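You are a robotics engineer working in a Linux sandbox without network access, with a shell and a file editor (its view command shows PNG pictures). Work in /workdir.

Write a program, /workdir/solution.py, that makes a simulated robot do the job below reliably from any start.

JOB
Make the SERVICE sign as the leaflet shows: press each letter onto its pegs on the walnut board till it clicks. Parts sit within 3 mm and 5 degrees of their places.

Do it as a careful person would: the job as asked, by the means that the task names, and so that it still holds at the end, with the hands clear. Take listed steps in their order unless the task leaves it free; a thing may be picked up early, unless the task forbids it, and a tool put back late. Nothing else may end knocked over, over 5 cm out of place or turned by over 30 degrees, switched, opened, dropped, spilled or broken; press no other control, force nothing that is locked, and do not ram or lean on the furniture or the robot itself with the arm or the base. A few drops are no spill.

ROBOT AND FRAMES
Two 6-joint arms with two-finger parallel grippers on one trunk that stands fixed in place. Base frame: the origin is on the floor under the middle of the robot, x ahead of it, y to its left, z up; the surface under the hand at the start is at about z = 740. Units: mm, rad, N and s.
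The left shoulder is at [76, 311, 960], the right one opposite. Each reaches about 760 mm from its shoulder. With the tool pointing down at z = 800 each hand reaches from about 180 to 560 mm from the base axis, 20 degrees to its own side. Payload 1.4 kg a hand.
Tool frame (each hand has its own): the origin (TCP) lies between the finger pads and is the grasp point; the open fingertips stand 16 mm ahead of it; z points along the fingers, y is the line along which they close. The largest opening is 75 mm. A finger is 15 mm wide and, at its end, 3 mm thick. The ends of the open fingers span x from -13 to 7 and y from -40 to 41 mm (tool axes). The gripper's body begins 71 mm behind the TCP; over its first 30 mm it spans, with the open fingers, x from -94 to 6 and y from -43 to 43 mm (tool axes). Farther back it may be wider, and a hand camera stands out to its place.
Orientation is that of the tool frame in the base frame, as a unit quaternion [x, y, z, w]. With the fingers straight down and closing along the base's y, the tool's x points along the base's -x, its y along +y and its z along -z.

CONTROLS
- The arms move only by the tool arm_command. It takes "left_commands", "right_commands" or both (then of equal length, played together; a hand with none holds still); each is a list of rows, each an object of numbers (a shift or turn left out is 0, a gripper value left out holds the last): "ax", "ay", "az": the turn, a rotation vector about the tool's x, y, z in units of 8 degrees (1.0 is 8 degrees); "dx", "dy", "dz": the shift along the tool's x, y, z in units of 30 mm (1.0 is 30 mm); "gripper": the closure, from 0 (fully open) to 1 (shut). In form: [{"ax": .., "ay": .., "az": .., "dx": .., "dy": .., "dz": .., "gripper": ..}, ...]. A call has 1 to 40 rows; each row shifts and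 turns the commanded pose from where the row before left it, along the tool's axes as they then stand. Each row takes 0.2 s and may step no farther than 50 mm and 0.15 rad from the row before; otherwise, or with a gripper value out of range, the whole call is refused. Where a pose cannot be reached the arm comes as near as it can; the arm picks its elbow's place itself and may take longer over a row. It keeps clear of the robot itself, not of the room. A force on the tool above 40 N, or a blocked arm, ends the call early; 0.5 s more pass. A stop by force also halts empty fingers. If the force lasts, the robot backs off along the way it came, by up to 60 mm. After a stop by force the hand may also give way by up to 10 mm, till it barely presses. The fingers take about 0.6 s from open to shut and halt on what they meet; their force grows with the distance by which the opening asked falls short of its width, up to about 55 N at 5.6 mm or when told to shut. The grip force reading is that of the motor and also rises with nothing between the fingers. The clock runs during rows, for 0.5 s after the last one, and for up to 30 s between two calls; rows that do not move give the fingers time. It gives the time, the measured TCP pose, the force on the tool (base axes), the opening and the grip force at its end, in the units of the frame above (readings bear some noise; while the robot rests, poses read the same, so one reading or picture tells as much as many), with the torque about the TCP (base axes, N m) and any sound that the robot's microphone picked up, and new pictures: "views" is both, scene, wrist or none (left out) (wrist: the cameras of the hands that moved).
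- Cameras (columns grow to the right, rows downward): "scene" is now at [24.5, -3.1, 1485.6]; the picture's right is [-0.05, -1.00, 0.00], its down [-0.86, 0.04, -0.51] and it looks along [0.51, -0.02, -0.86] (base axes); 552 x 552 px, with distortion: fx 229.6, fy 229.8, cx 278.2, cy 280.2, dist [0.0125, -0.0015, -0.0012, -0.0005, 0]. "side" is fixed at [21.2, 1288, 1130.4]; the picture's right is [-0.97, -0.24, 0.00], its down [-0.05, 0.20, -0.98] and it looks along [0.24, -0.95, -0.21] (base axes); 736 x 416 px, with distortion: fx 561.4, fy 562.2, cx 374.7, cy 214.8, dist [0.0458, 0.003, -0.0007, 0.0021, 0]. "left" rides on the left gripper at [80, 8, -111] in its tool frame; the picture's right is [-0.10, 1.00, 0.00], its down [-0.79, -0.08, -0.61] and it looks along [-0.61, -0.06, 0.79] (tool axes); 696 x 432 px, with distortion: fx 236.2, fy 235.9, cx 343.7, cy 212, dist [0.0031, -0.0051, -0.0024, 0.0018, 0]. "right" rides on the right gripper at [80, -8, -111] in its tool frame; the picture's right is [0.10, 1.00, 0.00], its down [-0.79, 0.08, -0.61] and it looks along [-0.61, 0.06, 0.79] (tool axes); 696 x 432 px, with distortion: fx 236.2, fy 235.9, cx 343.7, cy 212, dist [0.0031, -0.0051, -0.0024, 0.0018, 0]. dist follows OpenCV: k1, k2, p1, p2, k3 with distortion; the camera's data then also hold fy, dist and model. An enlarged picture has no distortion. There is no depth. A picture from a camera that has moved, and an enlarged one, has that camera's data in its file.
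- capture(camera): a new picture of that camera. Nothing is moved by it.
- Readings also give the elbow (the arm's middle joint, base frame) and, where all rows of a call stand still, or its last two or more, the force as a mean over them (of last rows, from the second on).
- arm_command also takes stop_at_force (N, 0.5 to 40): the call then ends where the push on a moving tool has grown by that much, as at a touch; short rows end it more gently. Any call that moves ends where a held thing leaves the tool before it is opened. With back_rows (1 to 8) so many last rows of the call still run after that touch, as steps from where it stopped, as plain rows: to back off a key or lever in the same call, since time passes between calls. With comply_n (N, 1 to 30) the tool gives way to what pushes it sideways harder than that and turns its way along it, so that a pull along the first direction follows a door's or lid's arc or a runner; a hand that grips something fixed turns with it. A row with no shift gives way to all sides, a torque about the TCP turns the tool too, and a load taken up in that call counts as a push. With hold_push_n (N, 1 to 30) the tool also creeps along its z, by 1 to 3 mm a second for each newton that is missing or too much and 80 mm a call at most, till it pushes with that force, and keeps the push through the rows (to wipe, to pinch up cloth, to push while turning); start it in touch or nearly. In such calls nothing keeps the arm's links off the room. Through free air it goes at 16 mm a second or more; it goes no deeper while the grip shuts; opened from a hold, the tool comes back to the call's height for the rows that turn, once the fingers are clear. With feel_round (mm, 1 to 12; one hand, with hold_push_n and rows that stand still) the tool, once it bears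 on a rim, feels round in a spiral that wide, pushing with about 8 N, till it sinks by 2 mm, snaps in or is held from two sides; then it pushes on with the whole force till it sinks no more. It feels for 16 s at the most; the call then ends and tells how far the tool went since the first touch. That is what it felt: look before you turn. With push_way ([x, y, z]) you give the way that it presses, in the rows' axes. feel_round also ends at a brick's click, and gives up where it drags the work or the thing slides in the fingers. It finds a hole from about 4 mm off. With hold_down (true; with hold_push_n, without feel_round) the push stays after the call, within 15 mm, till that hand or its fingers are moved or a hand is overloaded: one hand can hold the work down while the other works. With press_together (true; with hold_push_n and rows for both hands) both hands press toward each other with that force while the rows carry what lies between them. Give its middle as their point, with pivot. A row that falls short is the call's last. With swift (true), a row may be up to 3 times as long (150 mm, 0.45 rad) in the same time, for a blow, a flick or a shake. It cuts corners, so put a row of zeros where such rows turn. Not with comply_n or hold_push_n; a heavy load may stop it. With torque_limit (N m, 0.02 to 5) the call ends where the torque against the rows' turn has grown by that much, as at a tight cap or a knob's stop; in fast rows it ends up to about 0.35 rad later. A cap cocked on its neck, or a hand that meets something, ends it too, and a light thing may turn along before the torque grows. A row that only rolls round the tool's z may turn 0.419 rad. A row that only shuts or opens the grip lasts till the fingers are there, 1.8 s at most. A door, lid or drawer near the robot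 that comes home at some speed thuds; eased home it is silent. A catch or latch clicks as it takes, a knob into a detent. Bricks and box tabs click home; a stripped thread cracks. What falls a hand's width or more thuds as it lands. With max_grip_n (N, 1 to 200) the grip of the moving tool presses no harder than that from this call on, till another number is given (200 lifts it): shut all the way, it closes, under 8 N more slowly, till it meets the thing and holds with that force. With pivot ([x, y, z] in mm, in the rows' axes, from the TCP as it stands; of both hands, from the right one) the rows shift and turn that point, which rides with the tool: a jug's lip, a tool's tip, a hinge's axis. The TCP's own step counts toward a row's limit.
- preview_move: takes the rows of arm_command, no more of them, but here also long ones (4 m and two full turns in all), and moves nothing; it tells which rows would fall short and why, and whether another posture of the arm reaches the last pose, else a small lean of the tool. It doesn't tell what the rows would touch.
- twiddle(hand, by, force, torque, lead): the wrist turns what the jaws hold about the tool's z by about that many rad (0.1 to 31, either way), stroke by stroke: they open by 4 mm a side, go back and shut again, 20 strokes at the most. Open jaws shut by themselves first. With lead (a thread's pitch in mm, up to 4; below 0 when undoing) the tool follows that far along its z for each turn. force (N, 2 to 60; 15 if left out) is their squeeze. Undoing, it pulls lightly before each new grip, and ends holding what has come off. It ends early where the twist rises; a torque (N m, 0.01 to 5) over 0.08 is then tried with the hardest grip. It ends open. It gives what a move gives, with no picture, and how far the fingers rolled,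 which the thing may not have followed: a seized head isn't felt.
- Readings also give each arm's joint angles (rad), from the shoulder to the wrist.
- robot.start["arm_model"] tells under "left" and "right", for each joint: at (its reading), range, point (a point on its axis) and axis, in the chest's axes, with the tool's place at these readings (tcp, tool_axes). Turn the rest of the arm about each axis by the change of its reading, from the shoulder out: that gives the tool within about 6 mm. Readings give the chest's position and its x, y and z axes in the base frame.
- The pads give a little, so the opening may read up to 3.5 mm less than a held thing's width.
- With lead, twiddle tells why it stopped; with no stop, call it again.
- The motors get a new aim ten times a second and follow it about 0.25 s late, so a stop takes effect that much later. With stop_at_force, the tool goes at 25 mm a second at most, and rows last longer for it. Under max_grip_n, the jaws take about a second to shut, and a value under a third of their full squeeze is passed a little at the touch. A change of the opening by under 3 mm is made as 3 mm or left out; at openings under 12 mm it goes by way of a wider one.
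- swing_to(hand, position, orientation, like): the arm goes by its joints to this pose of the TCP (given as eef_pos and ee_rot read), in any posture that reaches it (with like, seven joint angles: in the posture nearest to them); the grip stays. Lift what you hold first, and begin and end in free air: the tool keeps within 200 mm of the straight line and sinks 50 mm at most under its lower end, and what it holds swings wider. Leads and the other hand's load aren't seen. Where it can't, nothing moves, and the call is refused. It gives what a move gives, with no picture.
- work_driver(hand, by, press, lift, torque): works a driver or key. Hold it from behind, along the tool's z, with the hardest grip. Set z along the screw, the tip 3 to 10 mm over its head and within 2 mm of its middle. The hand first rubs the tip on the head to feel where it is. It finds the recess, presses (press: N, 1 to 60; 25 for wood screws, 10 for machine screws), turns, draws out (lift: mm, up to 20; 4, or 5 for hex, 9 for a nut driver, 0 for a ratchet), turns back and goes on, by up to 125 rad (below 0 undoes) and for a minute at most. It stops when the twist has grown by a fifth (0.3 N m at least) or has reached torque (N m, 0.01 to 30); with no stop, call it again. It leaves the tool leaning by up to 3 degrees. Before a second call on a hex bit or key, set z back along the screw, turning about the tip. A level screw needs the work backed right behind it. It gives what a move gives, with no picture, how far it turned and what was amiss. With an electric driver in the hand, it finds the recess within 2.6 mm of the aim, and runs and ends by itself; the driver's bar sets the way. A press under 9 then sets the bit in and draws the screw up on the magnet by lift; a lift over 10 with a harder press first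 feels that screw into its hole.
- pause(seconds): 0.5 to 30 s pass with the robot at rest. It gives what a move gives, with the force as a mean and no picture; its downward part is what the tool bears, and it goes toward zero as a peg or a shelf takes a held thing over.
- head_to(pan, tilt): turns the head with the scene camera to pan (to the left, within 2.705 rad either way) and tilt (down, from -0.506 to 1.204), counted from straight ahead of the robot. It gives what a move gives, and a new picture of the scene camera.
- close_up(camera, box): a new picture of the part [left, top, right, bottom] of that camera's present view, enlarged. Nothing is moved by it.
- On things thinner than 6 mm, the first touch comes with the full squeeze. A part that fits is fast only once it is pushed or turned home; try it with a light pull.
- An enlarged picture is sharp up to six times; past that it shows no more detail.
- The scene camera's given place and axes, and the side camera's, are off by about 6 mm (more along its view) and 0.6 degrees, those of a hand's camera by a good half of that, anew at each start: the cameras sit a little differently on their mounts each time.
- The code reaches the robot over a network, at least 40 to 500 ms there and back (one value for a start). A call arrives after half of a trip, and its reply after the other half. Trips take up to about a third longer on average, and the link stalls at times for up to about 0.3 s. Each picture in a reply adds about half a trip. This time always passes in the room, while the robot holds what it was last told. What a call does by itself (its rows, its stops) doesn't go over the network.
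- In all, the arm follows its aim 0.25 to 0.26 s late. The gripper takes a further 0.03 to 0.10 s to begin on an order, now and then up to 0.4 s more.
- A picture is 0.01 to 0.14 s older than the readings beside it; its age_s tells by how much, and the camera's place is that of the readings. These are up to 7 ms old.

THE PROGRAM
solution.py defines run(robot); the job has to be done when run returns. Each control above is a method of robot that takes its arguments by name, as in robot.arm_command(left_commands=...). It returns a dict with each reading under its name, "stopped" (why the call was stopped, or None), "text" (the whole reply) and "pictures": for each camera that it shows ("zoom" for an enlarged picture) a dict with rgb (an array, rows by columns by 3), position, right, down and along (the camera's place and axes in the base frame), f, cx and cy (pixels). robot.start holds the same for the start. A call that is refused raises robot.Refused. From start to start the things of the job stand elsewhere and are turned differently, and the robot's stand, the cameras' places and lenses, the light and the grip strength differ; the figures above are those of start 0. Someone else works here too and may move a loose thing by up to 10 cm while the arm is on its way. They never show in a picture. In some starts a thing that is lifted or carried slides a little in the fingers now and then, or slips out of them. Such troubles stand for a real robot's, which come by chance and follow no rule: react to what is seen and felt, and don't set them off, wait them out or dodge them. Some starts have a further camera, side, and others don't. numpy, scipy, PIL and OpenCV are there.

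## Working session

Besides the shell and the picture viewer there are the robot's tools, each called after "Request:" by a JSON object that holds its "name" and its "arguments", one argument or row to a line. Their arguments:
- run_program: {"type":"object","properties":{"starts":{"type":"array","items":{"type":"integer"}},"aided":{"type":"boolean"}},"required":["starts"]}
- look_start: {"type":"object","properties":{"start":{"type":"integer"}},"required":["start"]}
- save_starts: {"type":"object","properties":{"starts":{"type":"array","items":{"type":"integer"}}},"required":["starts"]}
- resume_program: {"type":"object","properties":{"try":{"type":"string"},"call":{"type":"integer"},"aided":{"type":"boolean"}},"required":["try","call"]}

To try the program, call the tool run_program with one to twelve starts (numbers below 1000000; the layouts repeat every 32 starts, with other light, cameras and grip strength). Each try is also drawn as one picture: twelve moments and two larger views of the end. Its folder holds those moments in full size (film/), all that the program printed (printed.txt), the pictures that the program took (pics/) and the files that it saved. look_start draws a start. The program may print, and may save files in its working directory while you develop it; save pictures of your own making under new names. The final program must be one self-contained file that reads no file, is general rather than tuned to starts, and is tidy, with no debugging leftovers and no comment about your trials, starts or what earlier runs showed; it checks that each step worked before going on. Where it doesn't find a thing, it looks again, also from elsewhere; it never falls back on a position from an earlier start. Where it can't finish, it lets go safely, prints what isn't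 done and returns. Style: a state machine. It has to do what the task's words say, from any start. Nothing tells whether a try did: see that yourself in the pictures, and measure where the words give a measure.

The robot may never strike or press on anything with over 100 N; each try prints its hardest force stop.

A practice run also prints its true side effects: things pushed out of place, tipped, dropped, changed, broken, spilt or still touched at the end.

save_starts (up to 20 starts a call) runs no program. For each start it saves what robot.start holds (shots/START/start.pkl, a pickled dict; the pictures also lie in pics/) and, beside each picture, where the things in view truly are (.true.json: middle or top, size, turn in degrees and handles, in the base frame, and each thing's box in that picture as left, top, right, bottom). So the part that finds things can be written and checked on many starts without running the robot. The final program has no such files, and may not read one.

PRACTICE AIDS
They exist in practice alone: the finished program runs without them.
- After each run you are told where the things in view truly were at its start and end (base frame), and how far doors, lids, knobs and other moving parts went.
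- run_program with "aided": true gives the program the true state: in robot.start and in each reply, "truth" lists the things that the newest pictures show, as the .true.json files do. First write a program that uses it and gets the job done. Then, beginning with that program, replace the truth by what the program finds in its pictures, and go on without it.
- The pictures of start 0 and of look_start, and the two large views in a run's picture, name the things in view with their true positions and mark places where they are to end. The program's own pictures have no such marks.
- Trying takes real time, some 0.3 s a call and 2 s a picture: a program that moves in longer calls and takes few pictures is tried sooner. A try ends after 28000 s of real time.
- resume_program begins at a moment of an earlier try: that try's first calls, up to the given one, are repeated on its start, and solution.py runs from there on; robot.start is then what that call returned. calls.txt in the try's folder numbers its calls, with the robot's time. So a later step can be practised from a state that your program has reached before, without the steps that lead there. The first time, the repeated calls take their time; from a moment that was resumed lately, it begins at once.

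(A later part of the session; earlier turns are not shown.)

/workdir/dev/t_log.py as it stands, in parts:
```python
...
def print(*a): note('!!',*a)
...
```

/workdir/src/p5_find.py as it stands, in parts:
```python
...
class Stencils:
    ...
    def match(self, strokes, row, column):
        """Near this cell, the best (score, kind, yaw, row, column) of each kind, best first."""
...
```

```bash
cd /workdir; cat src/p8_job.py
```

```text
# ---------------------------------------------------------------- the job

def note(*a):
    pass


LYING, TILTED = (8, 8, 1.5, 0.01, 0.01, 0.2), (10, 10, 8, 0.15, 0.15, 0.2)
ON_TABLE = (1e3, 1e3, 0.3, 0.003, 0.003, 10)


class Job:
    """The state machine. Each state does one step, checks it and returns the next state."""
    MOST_VISITS = 24  # to any one state, for any one letter

    def __init__(self, robot):
        self.robot = robot
        self.arms = [Arm(robot, side) for side in SIDES]
        self.board = self.head_mount = self.leaflet = self.spots = None
        self.letters, self.place, self.calibrated = [], 0, False
        self.leg = self.pitches = None
        self.visits, self.failures, self.retreats = Counter(), [], 0

    def step(self, state):
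        self.visits[state.__name__] += 1
        if self.visits[state.__name__] > self.MOST_VISITS:
            state = self.finish
        try:
            return state()
        except (Setback, self.robot.Refused) as trouble:
            print(f'{state.__name__}: {trouble}')
            return None if state == self.finish else self.recover

    # -- what the states know

    @property
    def arm(self):
        return self.leg.hold.arm

    @property
    def letter(self):
        return self.leg.letter

    @property
    def goal(self):
        return self.board @ seat(self.place)

    @property
    def seated(self):
        return [Letter(PLACES[i][0], self.board @ seat(i)) for i in range(self.place)]

    def room(self, without=None):
        boxes = [STAND] + [letter.box for letter in self.letters + self.seated if letter is not without]
        if self.board is not None:
            boxes += [(self.board @ shift(*middle), half) for middle, half in BOARD_BOXES]
        return Room(boxes + [self.leaflet] if self.leaflet else boxes)

    def off_board(self, frame):
        """How far this frame's origin is outside the board's outline."""
        return (np.abs((inverse(self.board) @ frame)[:2, 3]) - BOARD_HALF[:2]).max()

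    def on_pegs(self):
        turns = (0, np.pi) if self.letter.kind in SYMMETRIC else (0,)
        steps = (offset(self.goal, self.letter.frame @ pose(about(2, angle))) for angle in turns)
        return not self.letter.turned and any(
            np.hypot(*step[:2]) < 2.5 and step[2] < CATCH + 2.5 and np.linalg.norm(step[3:]) < 0.07 for step in steps)

    def can_take(self, tool, opening, hover):
        """Whether the working hand can get to this pose from above."""
        clear = self.room(self.letter).admits(self.arm, tool, opening, hover)
        return clear and self.arm.joints_for(np.array([tool, raised(tool, hover)]))[1].min() > 1.5

    def stages(self, letter):
        """Frames at which the letter could be set down, and a cost for each."""
        spots = self.spots + (0, 0, TABLE_Z + letter.shape.thickness)
        gaps = self.room(letter).gaps(spots - (0, 0, 5))
        spots, gaps = spots[gaps > 56], gaps[gaps > 56]
        detour = np.linalg.norm(spots - (letter.middle + self.goal[:3, 3]) / 2, axis=1)
        edge = np.exp((250 - spots[:, 0]) / 30) + np.exp((np.abs(spots[:, 1]) - 600) / 60)
        costs = 0.5 * np.exp((56 - gaps) / 20) + detour / 2500 + 0.4 * edge
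        yaws = radians(np.arange(0, 360, 22.5))
        return pose(about(2, yaws), spots[:, None]).reshape(-1, 4, 4), np.repeat(costs, len(yaws))

    def grounded(self, tool):
        """This pose of the tool, at the height where the held letter or a fingertip meets the table."""
        letter = apply(tool @ self.arm.held, self.letter.shape.corners)
        fingers = apply(tool, np.vstack(finger_corners(self.arm.opening)))
        return raised(tool, TABLE_Z - min(letter[:, 2].min(), fingers[:, 2].min() - 1))

    # -- moves that the states share

    def travel(self, arm, target, opening=None):
        """Move a hand through free air, with the letter if it holds one."""
        carrying = arm.held is not None
        load = apply(arm.held, self.letter.shape.corners) if carrying else np.zeros((0, 3))
        room = self.room(self.letter if carrying else None)
        path, spare = free_path(arm, room, target, max(opening or 0, arm.opening), load)
        note('travel', arm.side, target[:3, 3], len(path), round(spare, 1))
        arm.follow(arm.reading_for(path), opening)
        arm.settle(target, 4, 2)

    def park(self, arms):
        for arm in arms:
            if distance(arm.tool, arm.home)[0] > 40:
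                self.travel(arm, arm.home, OPEN)

    def let_go(self, opening, height):
        self.arm.held = None
        self.arm.grip(opening)
        self.arm.move(raised(self.arm.tool, height), stride=12)

    # -- looks that the states share

    def head_views(self, pan):
        """The head camera's picture of the table, and close-ups of its left, middle and right."""
        whole = View(self.robot.head_to(pan=pan, tilt=1.05)['pictures']['scene'])
        corners = lattice([170, 830], [-660, 660]).reshape(-1, 3) + (0, 0, TABLE_Z)
        pixels = whole.pixels(apply(inverse(whole.pose), corners))
        low, high = pixels.min(0), pixels.max(0)
        size = max(high[1] - low[1], (high[0] - low[0] + 80) / 3)
        top, views = (low[1] + high[1] - size) / 2, [whole]
        for left in np.linspace(low[0], high[0] - size, 3):
            box = np.clip([left, top, left + size, top + size], 0, np.tile(whole.size, 2)).astype(int)
            views.append(View(self.robot.close_up(camera='scene', box=box.tolist())['pictures']['zoom']))
        return views

    def loose_letters(self, views):
        """The letters in these pictures that are not home: flat on the table, or on or against the board."""
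        hide_letters(views, self.seated)
        flat = find_letters(Chart(views, *AREA, TABLE_Z + 19), LYING)
        letters = [one for one in flat if self.off_board(one.frame) > 5]
        for letter in letters:
            letter.frame = level(letter.frame, TABLE_Z + letter.shape.thickness)
        missing = Counter(place[0] for place in PLACES[self.place:]) - Counter(one.name for one in letters)
        if missing:
            hide_letters(views, letters)
            letters += [one for one in find_letters(Chart(views, *AREA, BOARD_Z + 20), TILTED) if one.name in missing]
        return letters

    def sight_board(self, arm, view, slack):
        """Measure the board in a hand camera's picture, which tells where that hand truly is."""
        result = track_board(view, inverse(view.pose) @ self.board, self.place, slack)
        note('board', round(result.share, 2), offset(self.board, view.pose @ result.frame) * DEG)
        if result.share < 0.5:
            return False
        arm.learn(result, self.board, np.r_[[0.05] * 3, [1e-4] * 3])
        view.pose = arm.tool @ arm.mount
        return True

    def picture_round(self, frame):
        """A close-up of the letter at this frame; on the board, with a good stretch of that too."""
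        corners = apply(frame, self.letter.shape.corners)
        if self.off_board(frame) > 5:
            return self.arm.picture(corners, 26)
        along = (inverse(self.board) @ frame)[0, 3]
        stretch = apply(self.board, lattice((along - 75, along + 75), (-60, 60)).reshape(-1, 3))
        return self.arm.picture(np.vstack([corners, stretch]), 6)

    def sight_letter(self, slack):
        """Measure the letter, which should lie within slack (mm) of where it is believed to; returns the picture."""
        arm, letter = self.arm, self.letter
        view = self.picture_round(letter.frame)
        found = find_again(view, letter, slack)
        if found is None:
            raise Setback(f'the {letter.kind} is not where it was')
        letter.kind, result = found
        letter.frame = view.pose @ result.frame
        flat = level(letter.frame, TABLE_Z + letter.shape.thickness)
        if tilt_of(letter.frame) < 0.1 and abs(letter.middle[2] - flat[2, 3]) < 12 and self.off_board(flat) > 5:
            letter.frame = level(arm.learn(result, flat, ON_TABLE), flat[2, 3])
            view.pose = arm.tool @ arm.mount
        elif self.off_board(flat) < 5:
            view.hide(apply(result.frame, letter.shape.corners))
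            self.sight_board(arm, view, 8)
            letter.frame = view.pose @ result.frame
        return view

    def sight_held(self):
        """Measure how the letter sits in the fingers. Returns the picture with the letter masked, or None."""
        arm, shape = self.arm, self.letter.shape
        view = self.picture_round(arm.tool @ arm.held)
        expected, heading = inverse(arm.mount) @ arm.held, about(2, radians(self.leg.hold.grip.degrees))
        for steps in (grid_steps((3, 1), (4, 1), (6, 2), yaw=(0.06, 0.03)),
                      grid_steps((4, 2), (12, 2), (12, 3), roll=(0.4, 0.08), yaw=(0.1, 0.1)),
                      grid_steps((14, 2), (14, 2), (4, 4), yaw=(0.7, 0.05))):
            steps = (steps.reshape(-1, 3) @ heading.T).reshape(-1, 6)
            result = track_letter(view, expected, shape, steps, (5, 8, 8, 0.2, 0.2, 0.2))
            note('held', round(result.share, 2), round(STENCILS.likeness(view, result.frame, self.letter.kind), 2), offset(expected, result.frame) * DEG)
            if result.share > 0.7:
                arm.held = arm.mount @ result.frame
                view.hide(apply(result.frame, shape.corners))
                return view
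        return None

    def sight_both(self, slack):
        """Measure the held letter against the board, in one picture."""
        view = self.sight_held()
        if view is None or not self.sight_board(self.arm, view, slack):
            raise Setback(f'the {self.letter.kind} and the board are not both seen')
        note('  letter vs home', offset(self.goal, self.arm.tool @ self.arm.held) * DEG)

    # -- the states

    def survey(self):
        """With the arms out of the way, map the table with the head camera."""
        self.park(self.arms)
        views = self.head_views(0.0 if self.board is not None else 0.2 * (self.visits['survey'] % 3 - 1))
        if self.board is None:
            self.board, self.head_mount = measure_board(views)
        for view in views:
            view.pose = view.pose @ self.head_mount
        self.letters = self.loose_letters(views)
        chart = Chart(views, *AREA, TABLE_Z)
        self.leaflet = self.leaflet or find_leaflet(chart)
        self.spots = find_spots(chart, self.letters)
        note('survey', self.board[:3, 3], [(one.kind, one.middle.round().tolist()) for one in self.letters])
        return self.choose if self.calibrated else self.calibrate

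    def calibrate(self):
        """Let each hand look at its fingers and, from three sides, at the board."""
        for arm in self.arms:
            side, slack, fingers_found = SIDES[arm.side], 30, False
            for back, y, heading, pitch in ((95, 230, -15, 0), (105, 90, 30, 15), (15, 170, -70, 5)):
                lean = about(2, radians(side * heading)) @ about(1, -radians(pitch)) @ DOWN
                target = pose(lean, (self.board[0, 3] - back, side * y, BOARD_Z + 110))
                if arm.joints_for(target)[1] > 5:
                    self.travel(arm, target, OPEN)
                    fingers_found = fingers_found or arm.find_fingers()
                    slack = 12 if self.sight_board(arm, arm.picture(), slack) else slack
            note('errors', fingers_found, arm.mount[:3, 3], np.degrees(arm.errors[:6]), arm.errors[6:9], np.degrees(arm.errors[9:12]))
            if slack > 12:
                raise Setback(f'the {arm.side} hand does not see the board')
            self.park([arm])
        self.calibrated = True
        return self.choose

    def search(self):
        """Look for the next letter with the hand cameras, from several places."""
        for arm in self.arms:
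            for x, y in ((290, 110), (300, 440), (480, 450), (490, 130)):
                heading = np.arctan2(SIDES[arm.side] * y - arm.kin.base[1], x - arm.kin.base[0])
                self.travel(arm, pose(about(2, heading) @ DOWN, (x, SIDES[arm.side] * y, TABLE_Z + 140)), OPEN)
                found = [one for one in self.loose_letters([arm.picture()]) if one.name == PLACES[self.place][0]]
                if found:
                    self.letters += found
                    return self.choose
            self.park([arm])
        return self.survey if self.visits['search'] < 3 else self.finish

    def choose(self):
        """Choose the letter for the next place, and how to pick it up."""
        if self.place == len(PLACES):
            return self.finish
        letters = [one for one in self.letters if one.name == PLACES[self.place][0]]
        if not letters:
            return self.search
        plans = []
        for rough in (False, True):
            for letter in letters:
                for angle in (0, np.pi) if letter.kind in SYMMETRIC else (0,):
                    variant = replace(letter, frame=letter.frame @ pose(about(2, angle)))
                    planner = Planner(self.arms, self.room(letter), variant, self.goal, self.failures)
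                    if rough:
                        planner.add_rough_holds()
                    leg = planner.first_leg(*self.stages(letter))
                    plans += [(leg, letter)] if leg else []
            if plans and min(leg.cost for leg, _ in plans) < 5:
                break
        if not plans:
            raise Setback(f'no hand can get at the {letters[0].kind}')
        self.leg, letter = min(plans, key=lambda plan: plan[0].cost)
        self.letters[self.letters.index(letter)] = self.letter
        note('PLAN', self.letter.kind, self.letter.middle, round(self.leg.cost, 2), self.arm.side, self.leg.hold.grip, self.leg.hold.flipped, self.leg.hold.pitch, None if self.leg.stage is None else (self.leg.stage[:2, 3], round(np.degrees(yaw_of(self.leg.stage)))))
        return self.approach

    def approach(self):
        """Bring the hand over the letter and see how it lies."""
        arm, letter, hold = self.arm, self.letter, self.leg.hold
        believed = letter.kind, letter.turned
        self.park([other for other in self.arms if other is not arm])
        self.travel(arm, raised(letter.frame @ hold.tool, HOVER), OPEN)
        view = self.sight_letter(24)
        seen = inverse(view.pose) @ letter.frame
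        if letter.kind == 'I':
            letter.face_down = shows_holes(view, seen, 0, 0)
        if self.on_pegs():
            return self.inspect
        if believed != (letter.kind, letter.turned):
            return self.choose
        if not self.can_take(raised(letter.frame @ hold.tool, 1), hold.grip.opening, HOVER):
            return self.choose
        self.pitches = None
        if letter.turned and self.leg.stage is None:
            near = np.sign(inverse(seen)[0, 3]) * letter.shape.half[0]
            towards = letter.face_down or shows_holes(view, seen, near, -letter.shape.half[2])
            self.pitches = TURN_OVER if towards else TURN_OVER[::-1]
            hold.tool = hold.grip.tool(letter.shape.thickness, hold.flipped, self.pitches[0])
            self.travel(arm, raised(letter.frame @ hold.tool, 30))
        return self.grasp

    def grasp(self):
        """Lower the fingers beside the letter, shut them and lift."""
        arm, letter, hold, grip = self.arm, self.letter, self.leg.hold, self.leg.hold.grip
        self.failures.append(hold)
        over = letter.shape.thickness + 4
        arm.move(raised(letter.frame @ hold.tool, over), grip.opening)
        arm.settle(raised(letter.frame @ hold.tool, over), 2)
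        self.sight_letter(8)
        target = letter.frame @ hold.tool
        narrow = grip.opening - grip.width < 12
        arm.settle(raised(target, over - 2), 0.8 if narrow else 2, 6)
        if arm.sink(target, 1.0, stride=3 if narrow else 5) > 5:
            raise Setback(f'the fingers do not get down beside the {letter.kind}')
        held = inverse(arm.tool) @ letter.frame
        held[1, 3] = inverse(hold.tool)[1, 3]
        arm.grip(0)
        note('shut', arm.opening, arm.reply[arm.side + '_grasp_force'], offset(target, arm.tool) * DEG)
        if not (EMPTY if grip.style == 'rough' else grip.width - 4.5) < arm.opening < grip.width + 2.5:
            self.let_go(grip.opening, HOVER)
            raise Setback(f'the fingers did not close on the {letter.kind}')
        self.failures.pop()
        arm.held, arm.snapped = held, False
        if self.pitches:
            return self.turn_over
        arm.move(raised(target, HOVER))
        return self.align if self.leg.stage is None else self.set_down

    def turn_over(self):
        """Tip the I, held by its ends, most of a quarter turn, and let it settle on its next side."""
        arm, letter = self.arm, self.letter
        start, middle = raised(arm.tool, 12), shift(*(arm.held @ shift(z=-letter.shape.half[2]))[:3, 3])
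        angles = radians(self.pitches[0] - self.pitches[1]) * eased(18)
        tools = start @ middle @ pose(about(1, angles)) @ inverse(middle)
        arm.move(start)
        arm.follow(arm.reading_for(tools))
        target = self.grounded(tools[-1])
        arm.settle(raised(target, 7), 2)
        arm.sink(raised(target, -1), 1.0, 2)
        note('turned', arm.opening, offset(target, arm.tool) * DEG)
        letter.kind, letter.face_down = 'lying I' if letter.kind == 'I' else 'I', False
        letter.frame = pose(letter.frame[:3, :3], (*(arm.tool @ middle)[:2, 3], TABLE_Z + letter.shape.thickness))
        self.let_go(OPEN, HOVER)
        return self.choose

    def unload(self):
        """Find a free place on the table for a letter that cannot go where it was meant to."""
        arm, hold = self.arm, self.leg.hold
        stages, costs = self.stages(self.letter)
        tools = stages @ hold.tool
        costs += reach_cost(arm, tools, HOVER) + np.linalg.norm(tools - arm.tool, axis=(1, 2)) / 500
        for k in np.argsort(costs)[:400]:
            if self.can_take(tools[k], hold.grip.opening, HOVER):
                self.leg.stage = stages[k]
                return self.set_down
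        return self.finish

    def set_down(self):
        """Set the letter on the table, for a better hold or for the other hand."""
        arm, letter, hold, stage = self.arm, self.letter, self.leg.hold, self.leg.stage
        self.travel(arm, raised(stage @ hold.tool, HOVER))
        seen = self.sight_held() is not None
        target = self.grounded(stage @ inverse(arm.held))
        if not self.can_take(raised(target, 3), hold.grip.opening, HOVER):
            target = self.grounded(stage @ hold.tool)
        arm.move(raised(target, 9 if seen else 40))
        if arm.sink(raised(target, -3), 1.0, 2, 3 if seen else 5) > 11 and self.visits['unload'] % 3 < 2:
            self.spots = self.spots[np.linalg.norm((self.spots - stage[:3, 3])[:, :2], axis=1) > 110]
            raise Setback(f'the {letter.kind} does not get down to the table')
        letter.frame = level(arm.tool @ arm.held, stage[2, 3])
        self.let_go(min(arm.opening + 2 * hold.grip.gap, OPEN), HOVER)
        return self.choose

    def align(self):
        """Carry the letter over its place and line it up above the pegs."""
        self.travel(self.arm, raised(self.goal @ inverse(self.arm.held), 36))
        self.sight_both(10)
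        return self.insert

    def insert(self):
        """Lower the letter onto its pegs and let go of it."""
        arm = self.arm
        for _ in range(4):
            if not self.can_take(raised(self.goal @ inverse(arm.held), 4), arm.opening + 6, 30):
                break
            arm.move(raised(self.goal @ inverse(arm.held), 14), stride=10)
            arm.settle(raised(self.goal @ inverse(arm.held), 13), 1.5)
            self.sight_both(6)
            arm.settle(raised(self.goal @ inverse(arm.held), 11), 0.8)
            if arm.sink(self.goal @ inverse(arm.held), CATCH + 1, 5) < 4.2:
                self.letter.frame = raised(self.goal, CATCH)
                self.let_go(self.leg.hold.grip.width + 9, 32)
                return self.inspect
        self.failures.append(self.leg.hold)
        raise Setback(f'the {self.letter.kind} does not go onto its pegs')

    def inspect(self):
        """See whether the letter is on its pegs. It is done once it has clicked, too."""
        self.sight_letter(6)
        note('INSPECT', self.letter.kind, offset(self.goal, self.letter.frame) * DEG, self.arm.snapped)
        if not self.on_pegs():
            return self.choose
        if not any(arm.snapped for arm in self.arms):
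            return self.press
        self.letters.remove(self.letter)
        self.place += 1
        self.visits.clear()
        self.failures.clear()
        for arm in self.arms:
            arm.snapped = False
        return self.choose

    def press(self):
        """Press the letter with the fingertips till it clicks."""
        arm, view_from = self.arm, self.arm.tool
        target, tip, opening = press_pose(arm, self.room(), raised(self.goal, CATCH), self.letter.kind)
        note('press pose', np.degrees(np.arccos(-target[2, 2])), distance(arm.tool, target))
        self.travel(arm, raised(target, 16), opening)
        arm.move(raised(target, 6), stride=10)
        arm.sink(raised(target, -2), 1.0, 2)
        arm.press(tip)
        arm.move(raised(target, 18), stride=12)
        self.travel(arm, view_from, OPEN)
        if not arm.snapped and self.visits['press'] >= 3:
            note('NO SNAP')
            arm.snapped = True
        return self.inspect

    def recover(self):
        """After a setback: get the hands clear, then put down what they hold or look at the table again."""
        for arm in self.arms:
            rise = TABLE_Z + 75 - arm.tool[2, 3]
            if rise > 8 or self.room().clearance(arm, arm.tool, arm.opening) < 0:
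                ways = np.array([shift(out, 0, max(rise, 15)) @ arm.tool for out in (0, 25, -25, 50)])
                room = np.minimum(self.room().clearance(arm, ways, arm.opening), arm.joints_for(ways)[1])
                ranked = np.argsort(-np.minimum(room, 3), kind='stable')
                self.retreats += 1
                arm.move(ways[ranked[(self.retreats - 1) // 2 % len(ways)]], stride=12)
                self.retreats = 0
        return self.unload if any(arm.held is not None for arm in self.arms) else self.survey

    def finish(self):
        """Lay down a letter that is still in the hand, and take the hands away."""
        if self.leg and self.arm.held is not None:
            self.arm.sink(self.grounded(self.arm.tool), 1.0, 2, 6)
            self.let_go(self.leg.hold.grip.opening, HOVER)
        self.park(self.arms)


def run(robot):
    job = Job(robot)
    state = job.survey
    while state:
        state = job.step(state)
    missing = [place[0] for place in PLACES[job.place:]]
    print(f"Not done: {', '.join(missing)} not pressed on." if missing else 'Done: the sign reads SERVICE.')
```

```bash
cd /workdir; cat dev/t_log.py dev/build.sh dev/ed.py dev/summ.py dev/show.sh dev/look.py dev/offline.py
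```

```text
import pickle, time, traceback, io
DEG=np.r_[1,1,1,57.3,57.3,57.3]
np.set_printoptions(precision=2,suppress=True,linewidth=200)
NC=[0]; T0=[0]; RESUME=None; RESUME_STATE=None; BASE={}
import builtins
_NF=[None]
def note(*a):
    if _NF[0] is None: _NF[0]=open('notes.txt','w')
    builtins.print(f'[{NC[0]} {T0[0]:.0f}s]',*a,file=_NF[0],flush=True)
def print(*a): note('!!',*a)
class Spy:
    def __init__(s,r): s.r=r; s.start=r.start; s.Refused=r.Refused; s.log=[]
    def __getattr__(s,n):
        def f(**k):
            out=getattr(s.r,n)(**k); NC[0]+=1; T0[0]=out.get('t',T0[0])
            s.log.append((NC[0],n,k,{a:b for a,b in out.items() if a!='pictures'},{c:{a:b for a,b in p.items() if a!='rgb'} for c,p in out.get('pictures',{}).items()}))
            if n=='arm_command':
                extra=[l for l in out['text'].split('\n') if l.strip() and not l.startswith(('left_','right_','t:','chest','head','left joints','right joints'))]
                if out['stopped'] or extra: note('   >>',out['stopped'],extra)
            return out
        return f
class _P(pickle.Pickler):
    def persistent_id(s,o):
        if isinstance(o,Spy): return 'robot'
        if isinstance(o,type) and o.__name__ in globals() and globals()[o.__name__] is o and o.__module__==Job.__module__: return 'cls:'+('JOB' if issubclass(o,Job) else o.__name__)
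        if isinstance(o,np.ndarray) and o.size>100000: return 'big'
        if isinstance(o,dict) and 'pictures' in o: return ('reply',{a:b for a,b in o.items() if a!='pictures'})
def _load(path,spy):
    class U(pickle.Unpickler):
        def persistent_load(s,i):
            if i=='robot': return spy
            if i=='big': return None
            if isinstance(i,tuple): return i[1]
            return globals()[i[4:]]
    return U(open(path,'rb')).load()
def run(robot):
    spy=Spy(robot)
    if RESUME:
        job,name,NC[0]=_load(RESUME,spy); fresh=JOB.__new__(JOB)
        for k,v in BASE.items(): job.__dict__.setdefault(k,v)
        state=getattr(job,RESUME_STATE or name)
    else:
        job=JOB(spy); state=job.first if hasattr(job,'first') else job.survey
    try:
        while state:
            f=open(f'ck_{NC[0]}_{state.__name__}.pkl','wb'); _P(f).dump((job,state.__name__,NC[0])); f.close()
            state=job.step(state) if hasattr(job,'step') else state()
    except Exception: print(traceback.format_exc())
    builtins.print('placed',job.place); note('END placed',job.place)
    pickle.dump(spy.log,open('log.pkl','wb'))

JOB=Job
#!/bin/sh
cd /workdir; cat src/p*.py "$@" > solution.py; python3 -m py_compile solution.py && wc -l solution.py
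def sub(f,a,b):
    import glob
    f=glob.glob(f'/workdir/src/{f}*')[0]
    s=open(f).read(); assert s.count(a)==1,(f,a,s.count(a)); open(f,'w').write(s.replace(a,b))
import sys,glob,re
for d in sorted(sum((glob.glob(f'/workdir/runs/{a}*') for a in sys.argv[1:]),[]),key=lambda d:(d.split('_start')[0],int(d.split('_start')[1]))):
    try: L=open(d+'/notes.txt').read().split('\n')
    except OSError: continue
    out=[]
    for l in L:
        m=re.match(r'\[(\d+) (\d+)s\] (.*)',l)
        if not m: 
            if 'Error' in l: out.append('<<'+l+'>>')
            continue
        n,t,x=m.groups()
        if x.startswith('PLAN'):
            w=x.replace('lying I','i').split(); out.append(w[1]+('l' if ' left ' in x else 'r')+('R' if 'rough' in x else '')+('' if x.endswith('None') else '>'))
        elif x.startswith('!!'): out.append(f'<{n} {x[3:].replace("the held thing left the tool","LEFT").replace("the letter slipped out","SLIP").replace("the ","")[:70]}>')
        elif x.startswith('press pose'): out.append('p')
        elif x.startswith('NO SNAP'): out.append('NOSNAP')
        elif x.startswith('END'): out.append(f'END{x[-1]} {n}c {t}s')
    print(d.split('/')[-1],' '.join(out))
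#!/bin/sh
# run first last
awk -v a=$2 -v b=$3 '{n=substr($1,2)+0} n>=a&&n<=b' /workdir/runs/$1/notes.txt | grep -v "${4:-travel}" | sed 's/Grip(//; s/ \+/ /g; s/ [0-9]*s\]/]/' | cut -c1-170
__name__='x'
exec(open('dev/reshape.py').read())
sys.path.append('/workdir/dev')
from mont import mont
def files(run,calls):
    P=pictures(run); return [P[c]['file'] for c in calls]
def replay_view(run,n):
    """picture n with the arm's pose at that time (calibration of the latest checkpoint)"""
    P=pictures(run); job,name,_=load_job(run,n-1)
    L=pickle.load(open(f'runs/{run}/log.pkl','rb'))
    arm=job.arm
    arm.reply=[o for k,_,_,o,_ in L if k<=n and 'left_eef_pos' in o][-1]
    v=view_of(P[n]); v.pose=arm.tool@arm.mount
    for finger in finger_corners(arm.opening): v.hide(apply(inverse(arm.mount),finger))
    return job,v
def overlay(v,frames,shape):
    im=np.ascontiguousarray(np.clip(v.rgb[...,::-1]*1.3+v.hidden[...,None]*(40,0,0),0,255).astype(np.uint8))
    for F,c in zip(frames,[(0,0,255),(0,255,0),(255,100,0)]): draw(v,F,shape.edges(inverse(F)[:3,3]),im,c)
    return im
exec(open('dev/lib.py').read())
import json,copy
def survey_file(n): return glob.glob(f'runs/012_start{n}/survey.pkl' if n<12 else f'runs/02[01]_start{n+32}/survey.pkl')[0]
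class Fake:
    class Refused(Exception): pass
    def __init__(s,n):
        s.start=pickle.load(open(f'shots/{n}/start.pkl','rb')); s.P=pickle.load(open(survey_file(n),'rb')); s.k=0
    def head_to(s,**k): s.k=0; return {'pictures':{'scene':s.P[0]}}
    def close_up(s,**k): s.k+=1; return {'pictures':{'zoom':s.P[s.k]}}
def truth(n):
    d=json.load(open(f'shots/{n}/pics/000_scene.true.json')); return d if isinstance(d,list) else d['things']
def surveyed(n):
    job=Job(Fake(n)); job.park=lambda arms:None
    job.visits['survey']=1; job.survey(); return job
```

```bash
cd /workdir; dev/build.sh dev/t_log.py; python3 dev/summ.py 024 025 026 028 | cut -c1-420; ls start0/pics; ls runs/026_start94 | grep -v ck_
```

```text
1724 solution.py
024_start4 SrR> Sl <68 approach: S is not where it was> Sl p El p Rr> Rr p Vr p il> il Il> Ir p Cl> <392 approach: C is not where it was> Cl> Cr p Er p END7 503c 741s
024_start9 Sl p El p Rr p Vr p il> il Il> Ir p Cl> Cr p Er p END7 437c 611s
024_start67 Sl p El p Rr> <135 grasp: fingers do not get down beside R> Rr> Rl p Vr> Vr p il> il Il p Cr p Er> Er p END7 502c 723s
024_start69 Sl p Er p Rr> <123 grasp: right arm: SLIP> Rr> <134 grasp: R is not where it was> Rr> Rr p Vr <236 grasp: fingers do not get down beside V> Vr p il> <306 grasp: left arm: SLIP> il> il Il> Ir p Cl> Cr p Er> Er p END7 574c 850s
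024_start70 Sl p Er p Rr p Vr p il> il Il p Cl> Cr p El> Er p END7 443c 595s
024_start71 Sl p El> El p Rr p Vr p il> il Il p Cl> Cr p Er> Er p END7 468c 770s
024_start72 Sl p Er p Rr> <106 approach: R is not where it was> Rr> Rr p Vr p il> il Il> Ir p Cl> Cr p Er> Er p END7 486c 773s
024_start74 Sl> Sl p El p Rl p Vr> <180 approach: V is not where it was> Vr p il> il Il p Cl p Er> Er p END7 443c 629s
024_start75 Sl p Er> <64 approach: E is not where it was> Er> Er p Rr> Rr p Vr> Vr p il Il> Ir p Cr p Er> Er p END7 512c 866s
024_start76 Sl p Er <77 align: E and board are not both seen> Er p Rr p Vr> <191 grasp: fingers do not get down beside V> Vr> Vr p il> il Il> Ir p Cl> Cr p Er> Er p END7 534c 777s
024_start77 Sl p El p Rr p Vr p il> il <262 grasp: fingers do not get down beside lying I> il Il> Ir p Cl> Cr p Er> Er p END7 523c 719s
024_start78 Sl p El p Rr p Vr p il <219 grasp: fingers do not get down beside lying I> il Il> Ir p Cr> Cr p Er> <403 set_down: right arm: SLIP> Er p END7 451c 650s
025_start79 Sl p El p Rr p Vr p ir> ir Ir p Cl> Cr p Er p END7 394c 576s
025_start80 Sl p El> <79 grasp: left arm: SLIP> El> El p Rr> Rl p Vr p il> <281 approach: lying I is not where it was> il> <298 grasp: fingers do not get down beside lying I> il> ir <350 grasp: fingers do not get down beside lying I> ir Ir p Cr p Er> Er p END7 533c 872s
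025_start81 Sl p Er> El p Rr> Rr p Vr p il Il> Ir p Cl> Cr p Er> Er <453 align: right arm: SLIP> Er p END7 504c 789s
025_start82 Sl p El p Rr> Rl p Vr p il Ir p Cl> Cr p Er p END7 434c 758s
025_start83 Sl p El> El p Rr p Vr p il> il <257 grasp: fingers do not get down beside lying I> il <276 grasp: fingers do not get down beside lying I> il> ir <319 grasp: fingers do not get down beside lying I> ir <338 grasp: fingers do not get down beside lying I> ir <358 grasp: fingers do not get down beside lying I> ir <381 grasp: fingers do not get down beside lying I> il> il Ir <453 align: right arm: it fell short
025_start84 Sl p Er> Er p Rr p Vr <199 insert: V does not go onto its pegs> Vr p il> il Il> Ir p Cl> Cr <397 approach: C is not where it was> Cr p Er> <467 set_down: right arm: SLIP> Er p END7 516c 716s
025_start85 Sl <24 approach: S is not where it was> Sl <42 grasp: left arm: SLIP> Sl p Er> El p Rr> <186 set_down: right arm: SLIP> Rl p Vr p il Il p Cl <403 insert: C does not go onto its pegs> <408 set_down: left arm: SLIP> Cr> Cr p El> Er p END7 560c 791s
025_start86 Sl p Er p Rr p Vr p il> il Il> Ir p Cl> Cr p Er p END7 442c 640s
025_start87 Sl p El p Rr> Rl p Vr> Vr p il Il> Ir p Cl> Cr p Er p END7 450c 675s
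025_start88 Sl <25 approach: S is not where it was> Sl p El p Rr> Rl p Vl p il Il p Cl> Cr p Er> Er p END7 466c 629s
025_start89 Sl p Er p Rr p Vr> Vr p il> il Il> Ir p Cr p El> Er p END7 447c 795s
025_start90 Sl p Er> El El p Rr> Rl <158 approach: R is not where it was> Rl p Vr> Vl p il> il Il p Cl p El> El> Er p END7 491c 751s
026_start91 Sl p El p Rr p Vr p il> il Il> Ir p Cr p <387 choose: no hand can get at E> <392 choose: no hand can get at E> <396 choose: no hand can get at E> <400 choose: no hand can get at E> <404 choose: no hand can get at E> <408 choose: no hand can get at E> <412 choose: no hand can get at E> <416 choose: no hand can get at E> <420 choose: no hand can get at E> <424 choose: no hand can get at E> <428 choose: no h
026_start92 Sl <24 approach: S is not where it was> Sl> Sl p Er> <120 set_down: right arm: SLIP> Er> <143 grasp: right arm: SLIP> Er> El El p Rr> Rl p Vr p irR> il Ir p Cl> Cr p El> Er p END7 610c 1018s
026_start93 Sl p Er> Er p Rr> Rr <171 align: right arm: SLIP> Rr> Rr <215 align: right arm: SLIP> Rr <236 align: right arm: SLIP> Rr p Vr> Vr p il> <381 grasp: left arm: SLIP> il> il <425 grasp: fingers do not get down beside lying I> il Il> Ir p Cl> Cr p ElR> <605 grasp: fingers do not get down beside E> ElR> <626 grasp: left arm: SLIP> El> Er p END7 731c 1135s
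026_start94 Sl p Er> <80 set_down: right arm: SLIP> El p Rr> Rl p Vr> Vr p il> <309 grasp: left arm: it fell short> <310 recover: left arm: it fell short> il> il Il> Ir p Cl> Cr p El> Er p END7 618c 878s
026_start95 Sl p El p Rl p Vr p ir> ir Ir p Cl> <325 grasp: fingers do not get down beside C> Cl> Cr p Er p END7 462c 640s
026_start96 Sl p El p Rl> Rl p Vr p il> il Il> Ir p Cl> Cr p Er> Er p END7 488c 767s
026_start97 Sr> Sl <49 approach: S is not where it was> Sl p El p Rr p Vr <219 grasp: fingers do not get down beside V> Vr p ir Ir p Cl> Cr p Er> Er p END7 464c 754s
026_start98 Sl p El> El p Rr p Vr> Vr p il> il Il <346 insert: I does not go onto its pegs> Ir p Cl> Cr p Er> Er p END7 564c 858s
028_start76 <27 first: right arm: it fell short> Sl p Er p Rr <143 grasp: right arm: SLIP> Rr p Vr> <193 approach: V is not where it was> Vr <209 grasp: fingers do not get down beside V> Vr p il> il Il> Ir Ir p Cl> <388 set_down: left arm: SLIP> Cr p Er> <447 set_down: right arm: SLIP> Er <466 align: right arm: SLIP> <478 search: left arm: it fell short> <490 search: left arm: it fell short> <502 search: left arm: it
028_start83 <34 first: right arm: it fell short> Sl p El> El p Rr p Vr p il> il Il p Cl p <409 press: left arm: stopped in row 3 (left hand): arm was blocked (hand o> Cr> Cr p Er p END7 514c 798s
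028_start97 <27 first: right arm: it fell short> Sr> Sl p El p Rr p Vr p ir Ir p Cl> Cr <343 align: right arm: SLIP> Cr <419 insert: C does not go onto its pegs> Cr <506 insert: C does not go onto its pegs> Cr <593 insert: C does not go onto its pegs> Cr <681 insert: C does not go onto its pegs> Cr <767 insert: C does not go onto its pegs> Cr <850 insert: C does not go onto its pegs> Cr <876 align: right arm: SLIP> C
000_left.json
000_left.png
000_right.json
000_right.png
000_scene.json
000_scene.png
000_side.json
000_side.png
calls.txt
film
film.png
log.pkl
notes.txt
pics
printed.txt
solution.py
```

View /workdir/start0/pics/000_scene.png

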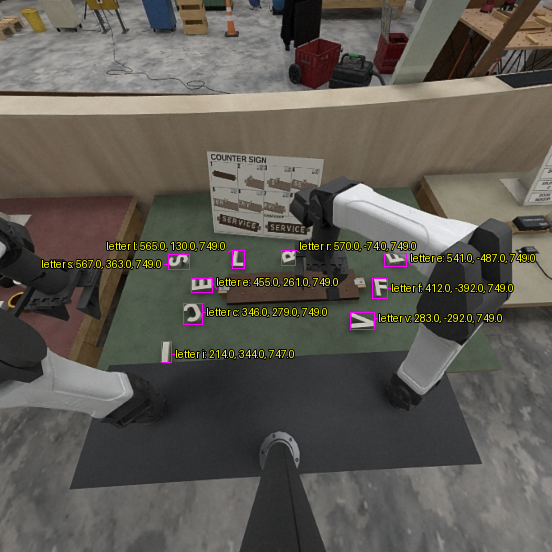

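```bash
cd /workdir; for x in "024_start67 135" "024_start69 236" "024_start76 191" "026_start93 605" "026_start95 325" "026_start97 219" "028_start76 209" "024_start77 262" "025_start83 257" "025_start83 338"; do set -- $x; echo "== $1"; dev/show.sh $1 $(($2-6)) $2 "travel\|letter\|!!" | tr '\n' ' ' | sed 's/sink//g'; echo; done
```

```text
== 024_start67
[129]  [ 0.16 -0.7 15.7 ] [-0.2 0.4 -0.5] [130]  [ 1.24 -1.62 12.57] [-0.6 -0.2 1.1] [131]  [ 0.32 -0.48 9.62] [-2.1 0. 0.6] [132]  [0.21 0.18 7.98] [-0.5 0.5 -0.7] [133]  [0.1 0.02 7.71] [ 0.8 0.4 -1.1] [134]  [0.01 0.7 7.7 ] [ 1.7 0.6 -0.3] [135]  [-0.2 -0.18 7.01] [0.1 0.6 0.6] 
== 024_start69
[234]  [-0.01 0.03 20.46] [-0.5 0. 0.8] [235]  [ 1.91 -0.64 20.68] [-1.3 0.7 0.5] [236]  [ 1.91 -1.55 19.93] [ 0.5 -0.5 0.7] 
== 024_start76
[185]  [ 0.68 0.97 15.78] [ 1.6 -0.1 -0.9] [186]  [ 0.56 -0.01 15.63] [-0.7 -0.7 0.7] [187]  [ 1. -0.72 16.05] [-0.2 0. 0.1] [188]  [-1.23 0.47 13.16] [-2.9 2.7 0.2] [189]  [ 0.49 -0.17 13.9 ] [-1.2 1. 0.4] [190]  [ 0.4 -0.15 13.39] [-0.9 0.5 0.3] [191]  [ 0.15 0.07 12.88] [-3.7 1.2 0.7] 
== 026_start93
[603]  [ 0.83 0.93 23.68] [ 0. -0.9 0.2] [604]  [ 2.39 0.21 24.83] [-1. 0.4 -0.3] [605]  [ 0.74 -0.09 24.14] [-1. -0.6 0.1] 
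== 026_start95
[323]  [-0.04 -0.15 19.78] [ 0.2 -0.3 0.3] [324]  [ 0.56 0.15 19.39] [-2.1 0.1 0.1] [325]  [ 1.35 0.65 19.18] [ 3.9 -1.3 0. ] 
== 026_start97
[213]  [ 0.43 0.16 17.35] [-0.6 0. 1.2] [214]  [-0.55 -0.34 15.78] [-0.9 0.5 0.4] [215]  [ 0.05 -0.24 14.89] [-0.4 -0.8 -0.7] [216]  [-0.6 0.08 9.92] [ 0.9 -0.7 0. ] [217]  [0.2 0.38 9.66] [0.3 0. 0.6] [218]  [0.5 0.28 8.83] [-2.9 0.3 0.1] [219]  [ 1.1 -0.33 9.05] [-0.2 0. -0.1] 
== 028_start76
[207]  [-0.2 -0.22 20. ] [ 0.7 -0.3 -0.2] [208]  [ 0.75 -1.3 21.16] [-0.5 0.3 0.6] [209]  [ 0.3 -0.73 20.36] [-0.3 0.4 -0.5] 
== 024_start77
[257]  [ 1.38 0.6 17.31] [ 0.7 -0.6 0.1] [258]  [ 0.77 0.01 15.7 ] [-0.7 0.1 0.2] [259]  [ 0.58 -0.07 14. ] [-0.4 -0.4 0.1] [260]  [ 0.36 0.03 13.2 ] [-0.6 0.6 0.5] [261]  [ 0.38 -0.57 12.67] [-1.4 0.6 2.1] [262]  [ 0.38 0.94 12.98] [-1.1 0.5 1.5] 
== 025_start83
[255]  [ 0.36 0.24 15.43] [-0.6 0.5 -0.5] [256]  [ 1.44 -0.16 15.21] [-0.1 0. -0.2] [257]  [ 2.99 0.22 14.77] [0.1 0.1 0.6] 
== 025_start83
[335]  [ 0.56 0.65 13.56] [ 0.9 -1.1 0.6] [336]  [ 0.77 0.64 13.15] [-0.4 -0.2 2. ] [337]  [ 1.73 3.92 13.45] [-0.6 0. 2.8] [338]  [ 0.84 3.74 13.43] [-0.1 -0.5 3.5] 
```

```bash
cd /workdir; python3 - <<'E'
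import pickle,numpy as np
np.set_printoptions(precision=1,suppress=True,linewidth=200)
for run,a,b in (('025_start83',451,455),('026_start94',306,311),('028_start83',33,35)):
    L=pickle.load(open(f'runs/{run}/log.pkl','rb'))
    for n,name,k,o,p in L:
        if a<=n<=b and name=='arm_command':
            side=[s for s in k if s.endswith('_commands')][0][:-9]
            rows=k[side+'_commands']
            print(run,n,side,len(rows),np.array(o[side+'_eef_pos']),np.array(o[side+'_contact_force']),np.round(o[side+'_joint angles'],2).tolist(),o['stopped'],[l for l in o['text'].split('\n') if l.strip() and not l.startswith(('left_','right_','t:','chest','head'))])
E
dev/show.sh 025_start83 440 456 xx; dev/show.sh 026_start94 300 312 xx
```

```text
025_start83 451 right 9 [431.8 -29.1 809.5] [-0.8 -1.4 -0.8] [0.52, 1.22, 0.0, 0.64, 1.39, 1.42, 0.56] None ["right joints allow a turn about the tool's z of: [1.396, -2.618]"]
025_start83 452 right 2 [449.8 -21.3 820.8] [-2.6 -1.7 -0.3] [0.52, 1.22, 0.0, 0.57, 1.37, 1.42, 0.56] None ["right joints allow a turn about the tool's z of: [1.396, -0.175]"]
025_start83 453 right 4 [439.8 -27.7 809.6] [ 2.2  1.3 -1.7] [0.52, 1.24, 0.0, 0.6, 1.39, 1.42, 0.56] None ["right joints allow a turn about the tool's z of: [1.396, 0.0]"]
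025_start83 454 right 26 [265.8 -32.4 841.1] [-0.3  1.1 -0.9] [1.04, 0.65, 0.0, 1.57, 1.12, 1.62, -0.87] None ["right joints allow a turn about the tool's z of: [2.967, -1.047]"]
025_start83 455 right 7 [260.3 -15.4 817.1] [ 0.4  0.  -0.7] [1.04, 0.69, 0.0, 1.59, 0.98, 1.63, -0.48] None ["right joints allow a turn about the tool's z of: [2.618, -1.571]"]
026_start94 306 left 2 [577.5 368.8 763.1] [-4.2  0.6  0.7] [0.02, 1.32, 0.0, 0.64, 1.24, 1.79, -1.66] None ["left joints allow a turn about the tool's z of: [0.349, -0.175]"]
026_start94 307 left 2 [576.3 366.5 758. ] [-0.3  0.   0.4] [0.02, 1.32, 0.0, 0.66, 1.23, 1.79, -1.66] None ["left joints allow a turn about the tool's z of: [0.349, -0.175]"]
026_start94 308 left 2 [575.9 366.2 757.6] [-0.7  0.2  0.3] [0.03, 1.31, 0.0, 0.68, 1.21, 1.8, -1.66] None ["left joints allow a turn about the tool's z of: [0.349, -0.175]"]
026_start94 309 left 4 [564.7 367.4 786.1] [ 2.8 -0.1 -1.4] [0.02, 1.36, 0.0, 0.47, 1.45, 1.8, -1.66] None ["left joints allow a turn about the tool's z of: [0.349, 0.0]"]
026_start94 310 left 6 [553.5 367.3 840.7] [-2.   0.3 -1. ] [0.02, 1.03, 0.0, 0.89, 1.26, 1.8, -1.66] None ["left joints allow a turn about the tool's z of: [0.349, -0.524]"]
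026_start94 311 left 6 [514.2 471.5 809.4] [-1.1 -0.4  0. ] [-0.2, 1.03, 0.0, 1.03, 1.17, 1.8, -1.72] None ["left joints allow a turn about the tool's z of: [0.175, -1.047]"]
028_start83 33 right 2 [304.9 -29.6 844.9] [-0.5  0.5 -0.6] [0.97, 0.15, 0.0, 2.39, -0.06, 1.98, 0.47] None ["right joints allow a turn about the tool's z of: [1.571, -2.618]"]
028_start83 34 right 2 [304.9 -29.6 844.8] [0.6 0.2 1.2] [0.97, 0.15, 0.0, 2.39, -0.06, 1.98, 0.47] None ["right joints allow a turn about the tool's z of: [1.571, -2.618]"]
028_start83 35 right 3 [304.1 -32.9 854.5] [ 1.1  1.2 -1.2] [0.96, 0.11, 0.0, 2.38, -0.0, 1.98, 0.47] None ["right joints allow a turn about the tool's z of: [1.571, -2.618]"]
[441] letter I 0.93 0.98 [ 0.24 0.7 -0.01 -1.5 0.98 0.02]
[441] letter lying I 0.49 0.81 [ 2.06 3.89 -0.91 -0.32 -0.06 -0.05]
[444] sink [-1.39 0.98 16.09] [1.3 2.1 0.3]
[445] sink [-0.04 1.35 13.9 ] [0.6 0.8 0.1]
[446] sink [-0.75 -0.76 9.24] [ 1.4 0.8 -0.7]
[447] sink [-0.18 -2.04 4.37] [-1.5 -2.5 0.1]
[448] sink [ 1.79 -0.14 -0.33] [-1.1 -2.8 -0.4]
[449] shut 13.3 57.2 [-1.27 0.65 -0.38 -0.05 -0.08 0.11]
[450] travel right [442.83 -44.83 817.42] 9 2.1
[453] !! align: right arm: it fell short
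[453] travel right [310.94 -32.28 814.75] 26 3.2
[454] !! set_down: right arm: it fell short
[454] travel right [280. -32.47 814.75] 7 16.2
[456] held 0.65 0.4 [ 0.25 -1.44 0.42 -0.11 0.63 -0.12]
[456] held 0.57 0.4 [ 0.22 -0.5 0.99 1.63 0.28 -0.05]
[456] held 0.65 0.4 [ 0.24 -1.44 0.36 -0.2 0.68 -0.11]
[301] letter I 0.85 0.88 [ -8.07 -25.66 43.01 0.06 0.16 -0.15]
[301] letter lying I 1.0 0.98 [-8.32 -2.23 1.37 -0.71 0.2 -0.14]
[303] letter I 0.56 0.84 [-4.35 -3.36 -0.25 -0.01 0.26 -0.05]
[303] letter lying I 1.0 0.98 [-1.98 0.14 -0.13 -0.97 0.04 -0.04]
[305] sink [ 0.85 -0.09 10.5 ] [-1.4 0.2 0.8]
[306] sink [1.15 1.26 5.83] [-4.2 0.6 0.7]
[307] sink [-0.05 -1.14 0.68] [-0.3 0. 0.4]
[308] shut 18.0 51.7 [-1.43 -0.23 -0.56 -0.14 0.19 0.11]
[309] !! grasp: left arm: it fell short
[310] !! recover: left arm: it fell short
[310] travel left [520. 480.6 814.75] 6 43.3
```

```bash
cd /workdir; cat > dev/aims.py <<'E'
import pickle,numpy as np,sys,glob,re,collections
from scipy.spatial.transform import Rotation as R
np.set_printoptions(precision=1,suppress=True,linewidth=200)
texts=collections.Counter()
for d in sorted(glob.glob('runs/02[4568]_*')):
    L=pickle.load(open(d+'/log.pkl','rb'))
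    for n,name,k,o,p in L:
        if name=='arm_command':
            for l in o['text'].split('\n'):
                if l.strip() and not l.startswith(('left_','right_','t:','chest','head','left joints','right joints')): texts[re.sub(r'-?[\d.]+','#',l)[:200]]+=1
for t,c in texts.most_common(): print(c,t)
E
python3 dev/aims.py
python3 - <<'E'
import glob,re,numpy as np
free=[];stall=[]
for d in sorted(glob.glob('/workdir/runs/02[456]_*')):
    ck=sorted((int(f.split('ck_')[1].split('_')[0]),f.split('ck_')[1].split('_',1)[1][:-4]) for f in glob.glob(d+'/ck_*'))
    prev=None
    for l in open(d+'/notes.txt'):
        m=re.match(r'\[(\d+) \d+s\]\s+sink \[(.*?)\] \[(.*?)\]',l)
        if not m: prev=None; continue
        n=int(m[1]); p=np.array(m[2].split(),float); f=np.array(m[3].split(),float)
        st=[s for k,s in ck if k<n and s not in('choose',)][-1]
        if prev is not None: (free if prev-p[2]>1 else stall).append((st,p[2],f[2]))
        prev=p[2]
for st in ('grasp','set_down','insert','press','turn_over'):
    for nm,A in (('moving',free),('stalled',stall)):
        for lo,hi in ((-9,4.5),(4.5,8),(8,99)):
            f=np.array([x[2] for x in A if x[0]==st and lo<x[1]<=hi])
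            if len(f): print(st,nm,(lo,hi),len(f),np.percentile(f,[1,10,50,90,99]).round(1))
E
```

```text
241 heard: snap
89 stops so far: #
22 left hand out of reach, approached as far as the arm can: row # (row #: joint # at its end (# is at the shoulder); short by # mm and # rad)
17 stopped in row # (right hand): the held thing left the tool; the commanded pose is now the measured one
7 stopped in row # (left hand): the held thing left the tool; the commanded pose is now the measured one
1 heard: pop, pop
1 heard: pop
1 stopped in row # (left hand): the arm was blocked (hand on something outside); the commanded pose is now the measured one
grasp moving (-9, 4.5) 755 [-1.  -0.4  0.3  1.2  2.2]
grasp moving (4.5, 8) 336 [-1.  -0.4  0.3  1.   1.5]
grasp moving (8, 99) 817 [-1.  -0.5  0.2  0.9  1.4]
grasp stalled (-9, 4.5) 70 [-1.2 -0.4  0.3  1.1  3.1]
grasp stalled (4.5, 8) 13 [-1.1 -0.9 -0.1  0.6  0.9]
grasp stalled (8, 99) 112 [-1.5 -0.5  0.4  2.2  3.3]
set_down moving (-9, 4.5) 158 [-1.3 -0.5  0.4  2.1  4.4]
set_down moving (4.5, 8) 176 [-1.2 -0.7  0.   0.8  1.3]
set_down moving (8, 99) 151 [-1.6 -0.9 -0.2  0.6  1. ]
set_down stalled (-9, 4.5) 229 [-0.1  0.7  2.9  5.4  8.6]
set_down stalled (4.5, 8) 15 [-0.9 -0.4  2.1  4.6  5.3]
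set_down stalled (8, 99) 6 [-1.1 -1.1 -0.3 -0.1 -0.1]
insert moving (-9, 4.5) 365 [-1.5 -0.8  0.   1.6  3.2]
insert moving (4.5, 8) 316 [-1.3 -0.9 -0.1  0.8  2.2]
insert moving (8, 99) 40 [-1.  -0.8 -0.3  0.5  1. ]
insert stalled (-9, 4.5) 57 [-1.  -0.6  0.1  2.3  3.7]
insert stalled (4.5, 8) 285 [-1.5 -0.5  0.9  3.5  5.6]
insert stalled (8, 99) 59 [-1.2 -0.8 -0.3  0.3  0.9]
press moving (-9, 4.5) 284 [-0.9 -0.3  0.6  2.   2.9]
press moving (4.5, 8) 188 [-0.8 -0.4  0.1  0.8  1.1]
press moving (8, 99) 18 [-0.7 -0.3  0.2  1.   1.9]
press stalled (-9, 4.5) 426 [-0.1  1.   2.3  3.8  4.9]
press stalled (4.5, 8) 44 [-1.1 -0.6  0.1  0.7  1.1]
press stalled (8, 99) 12 [-0.7 -0.4  0.   0.6  1.2]
turn_over moving (-9, 4.5) 45 [-1.1 -0.4  0.4  1.4  2.3]
turn_over moving (4.5, 8) 6 [-0.5 -0.5  0.3  0.8  1.2]
turn_over stalled (-9, 4.5) 41 [-0.5  0.   1.9  5.3 10.1]
turn_over stalled (4.5, 8) 2 [-0.3  0.1  1.8  3.6  4. ]
```

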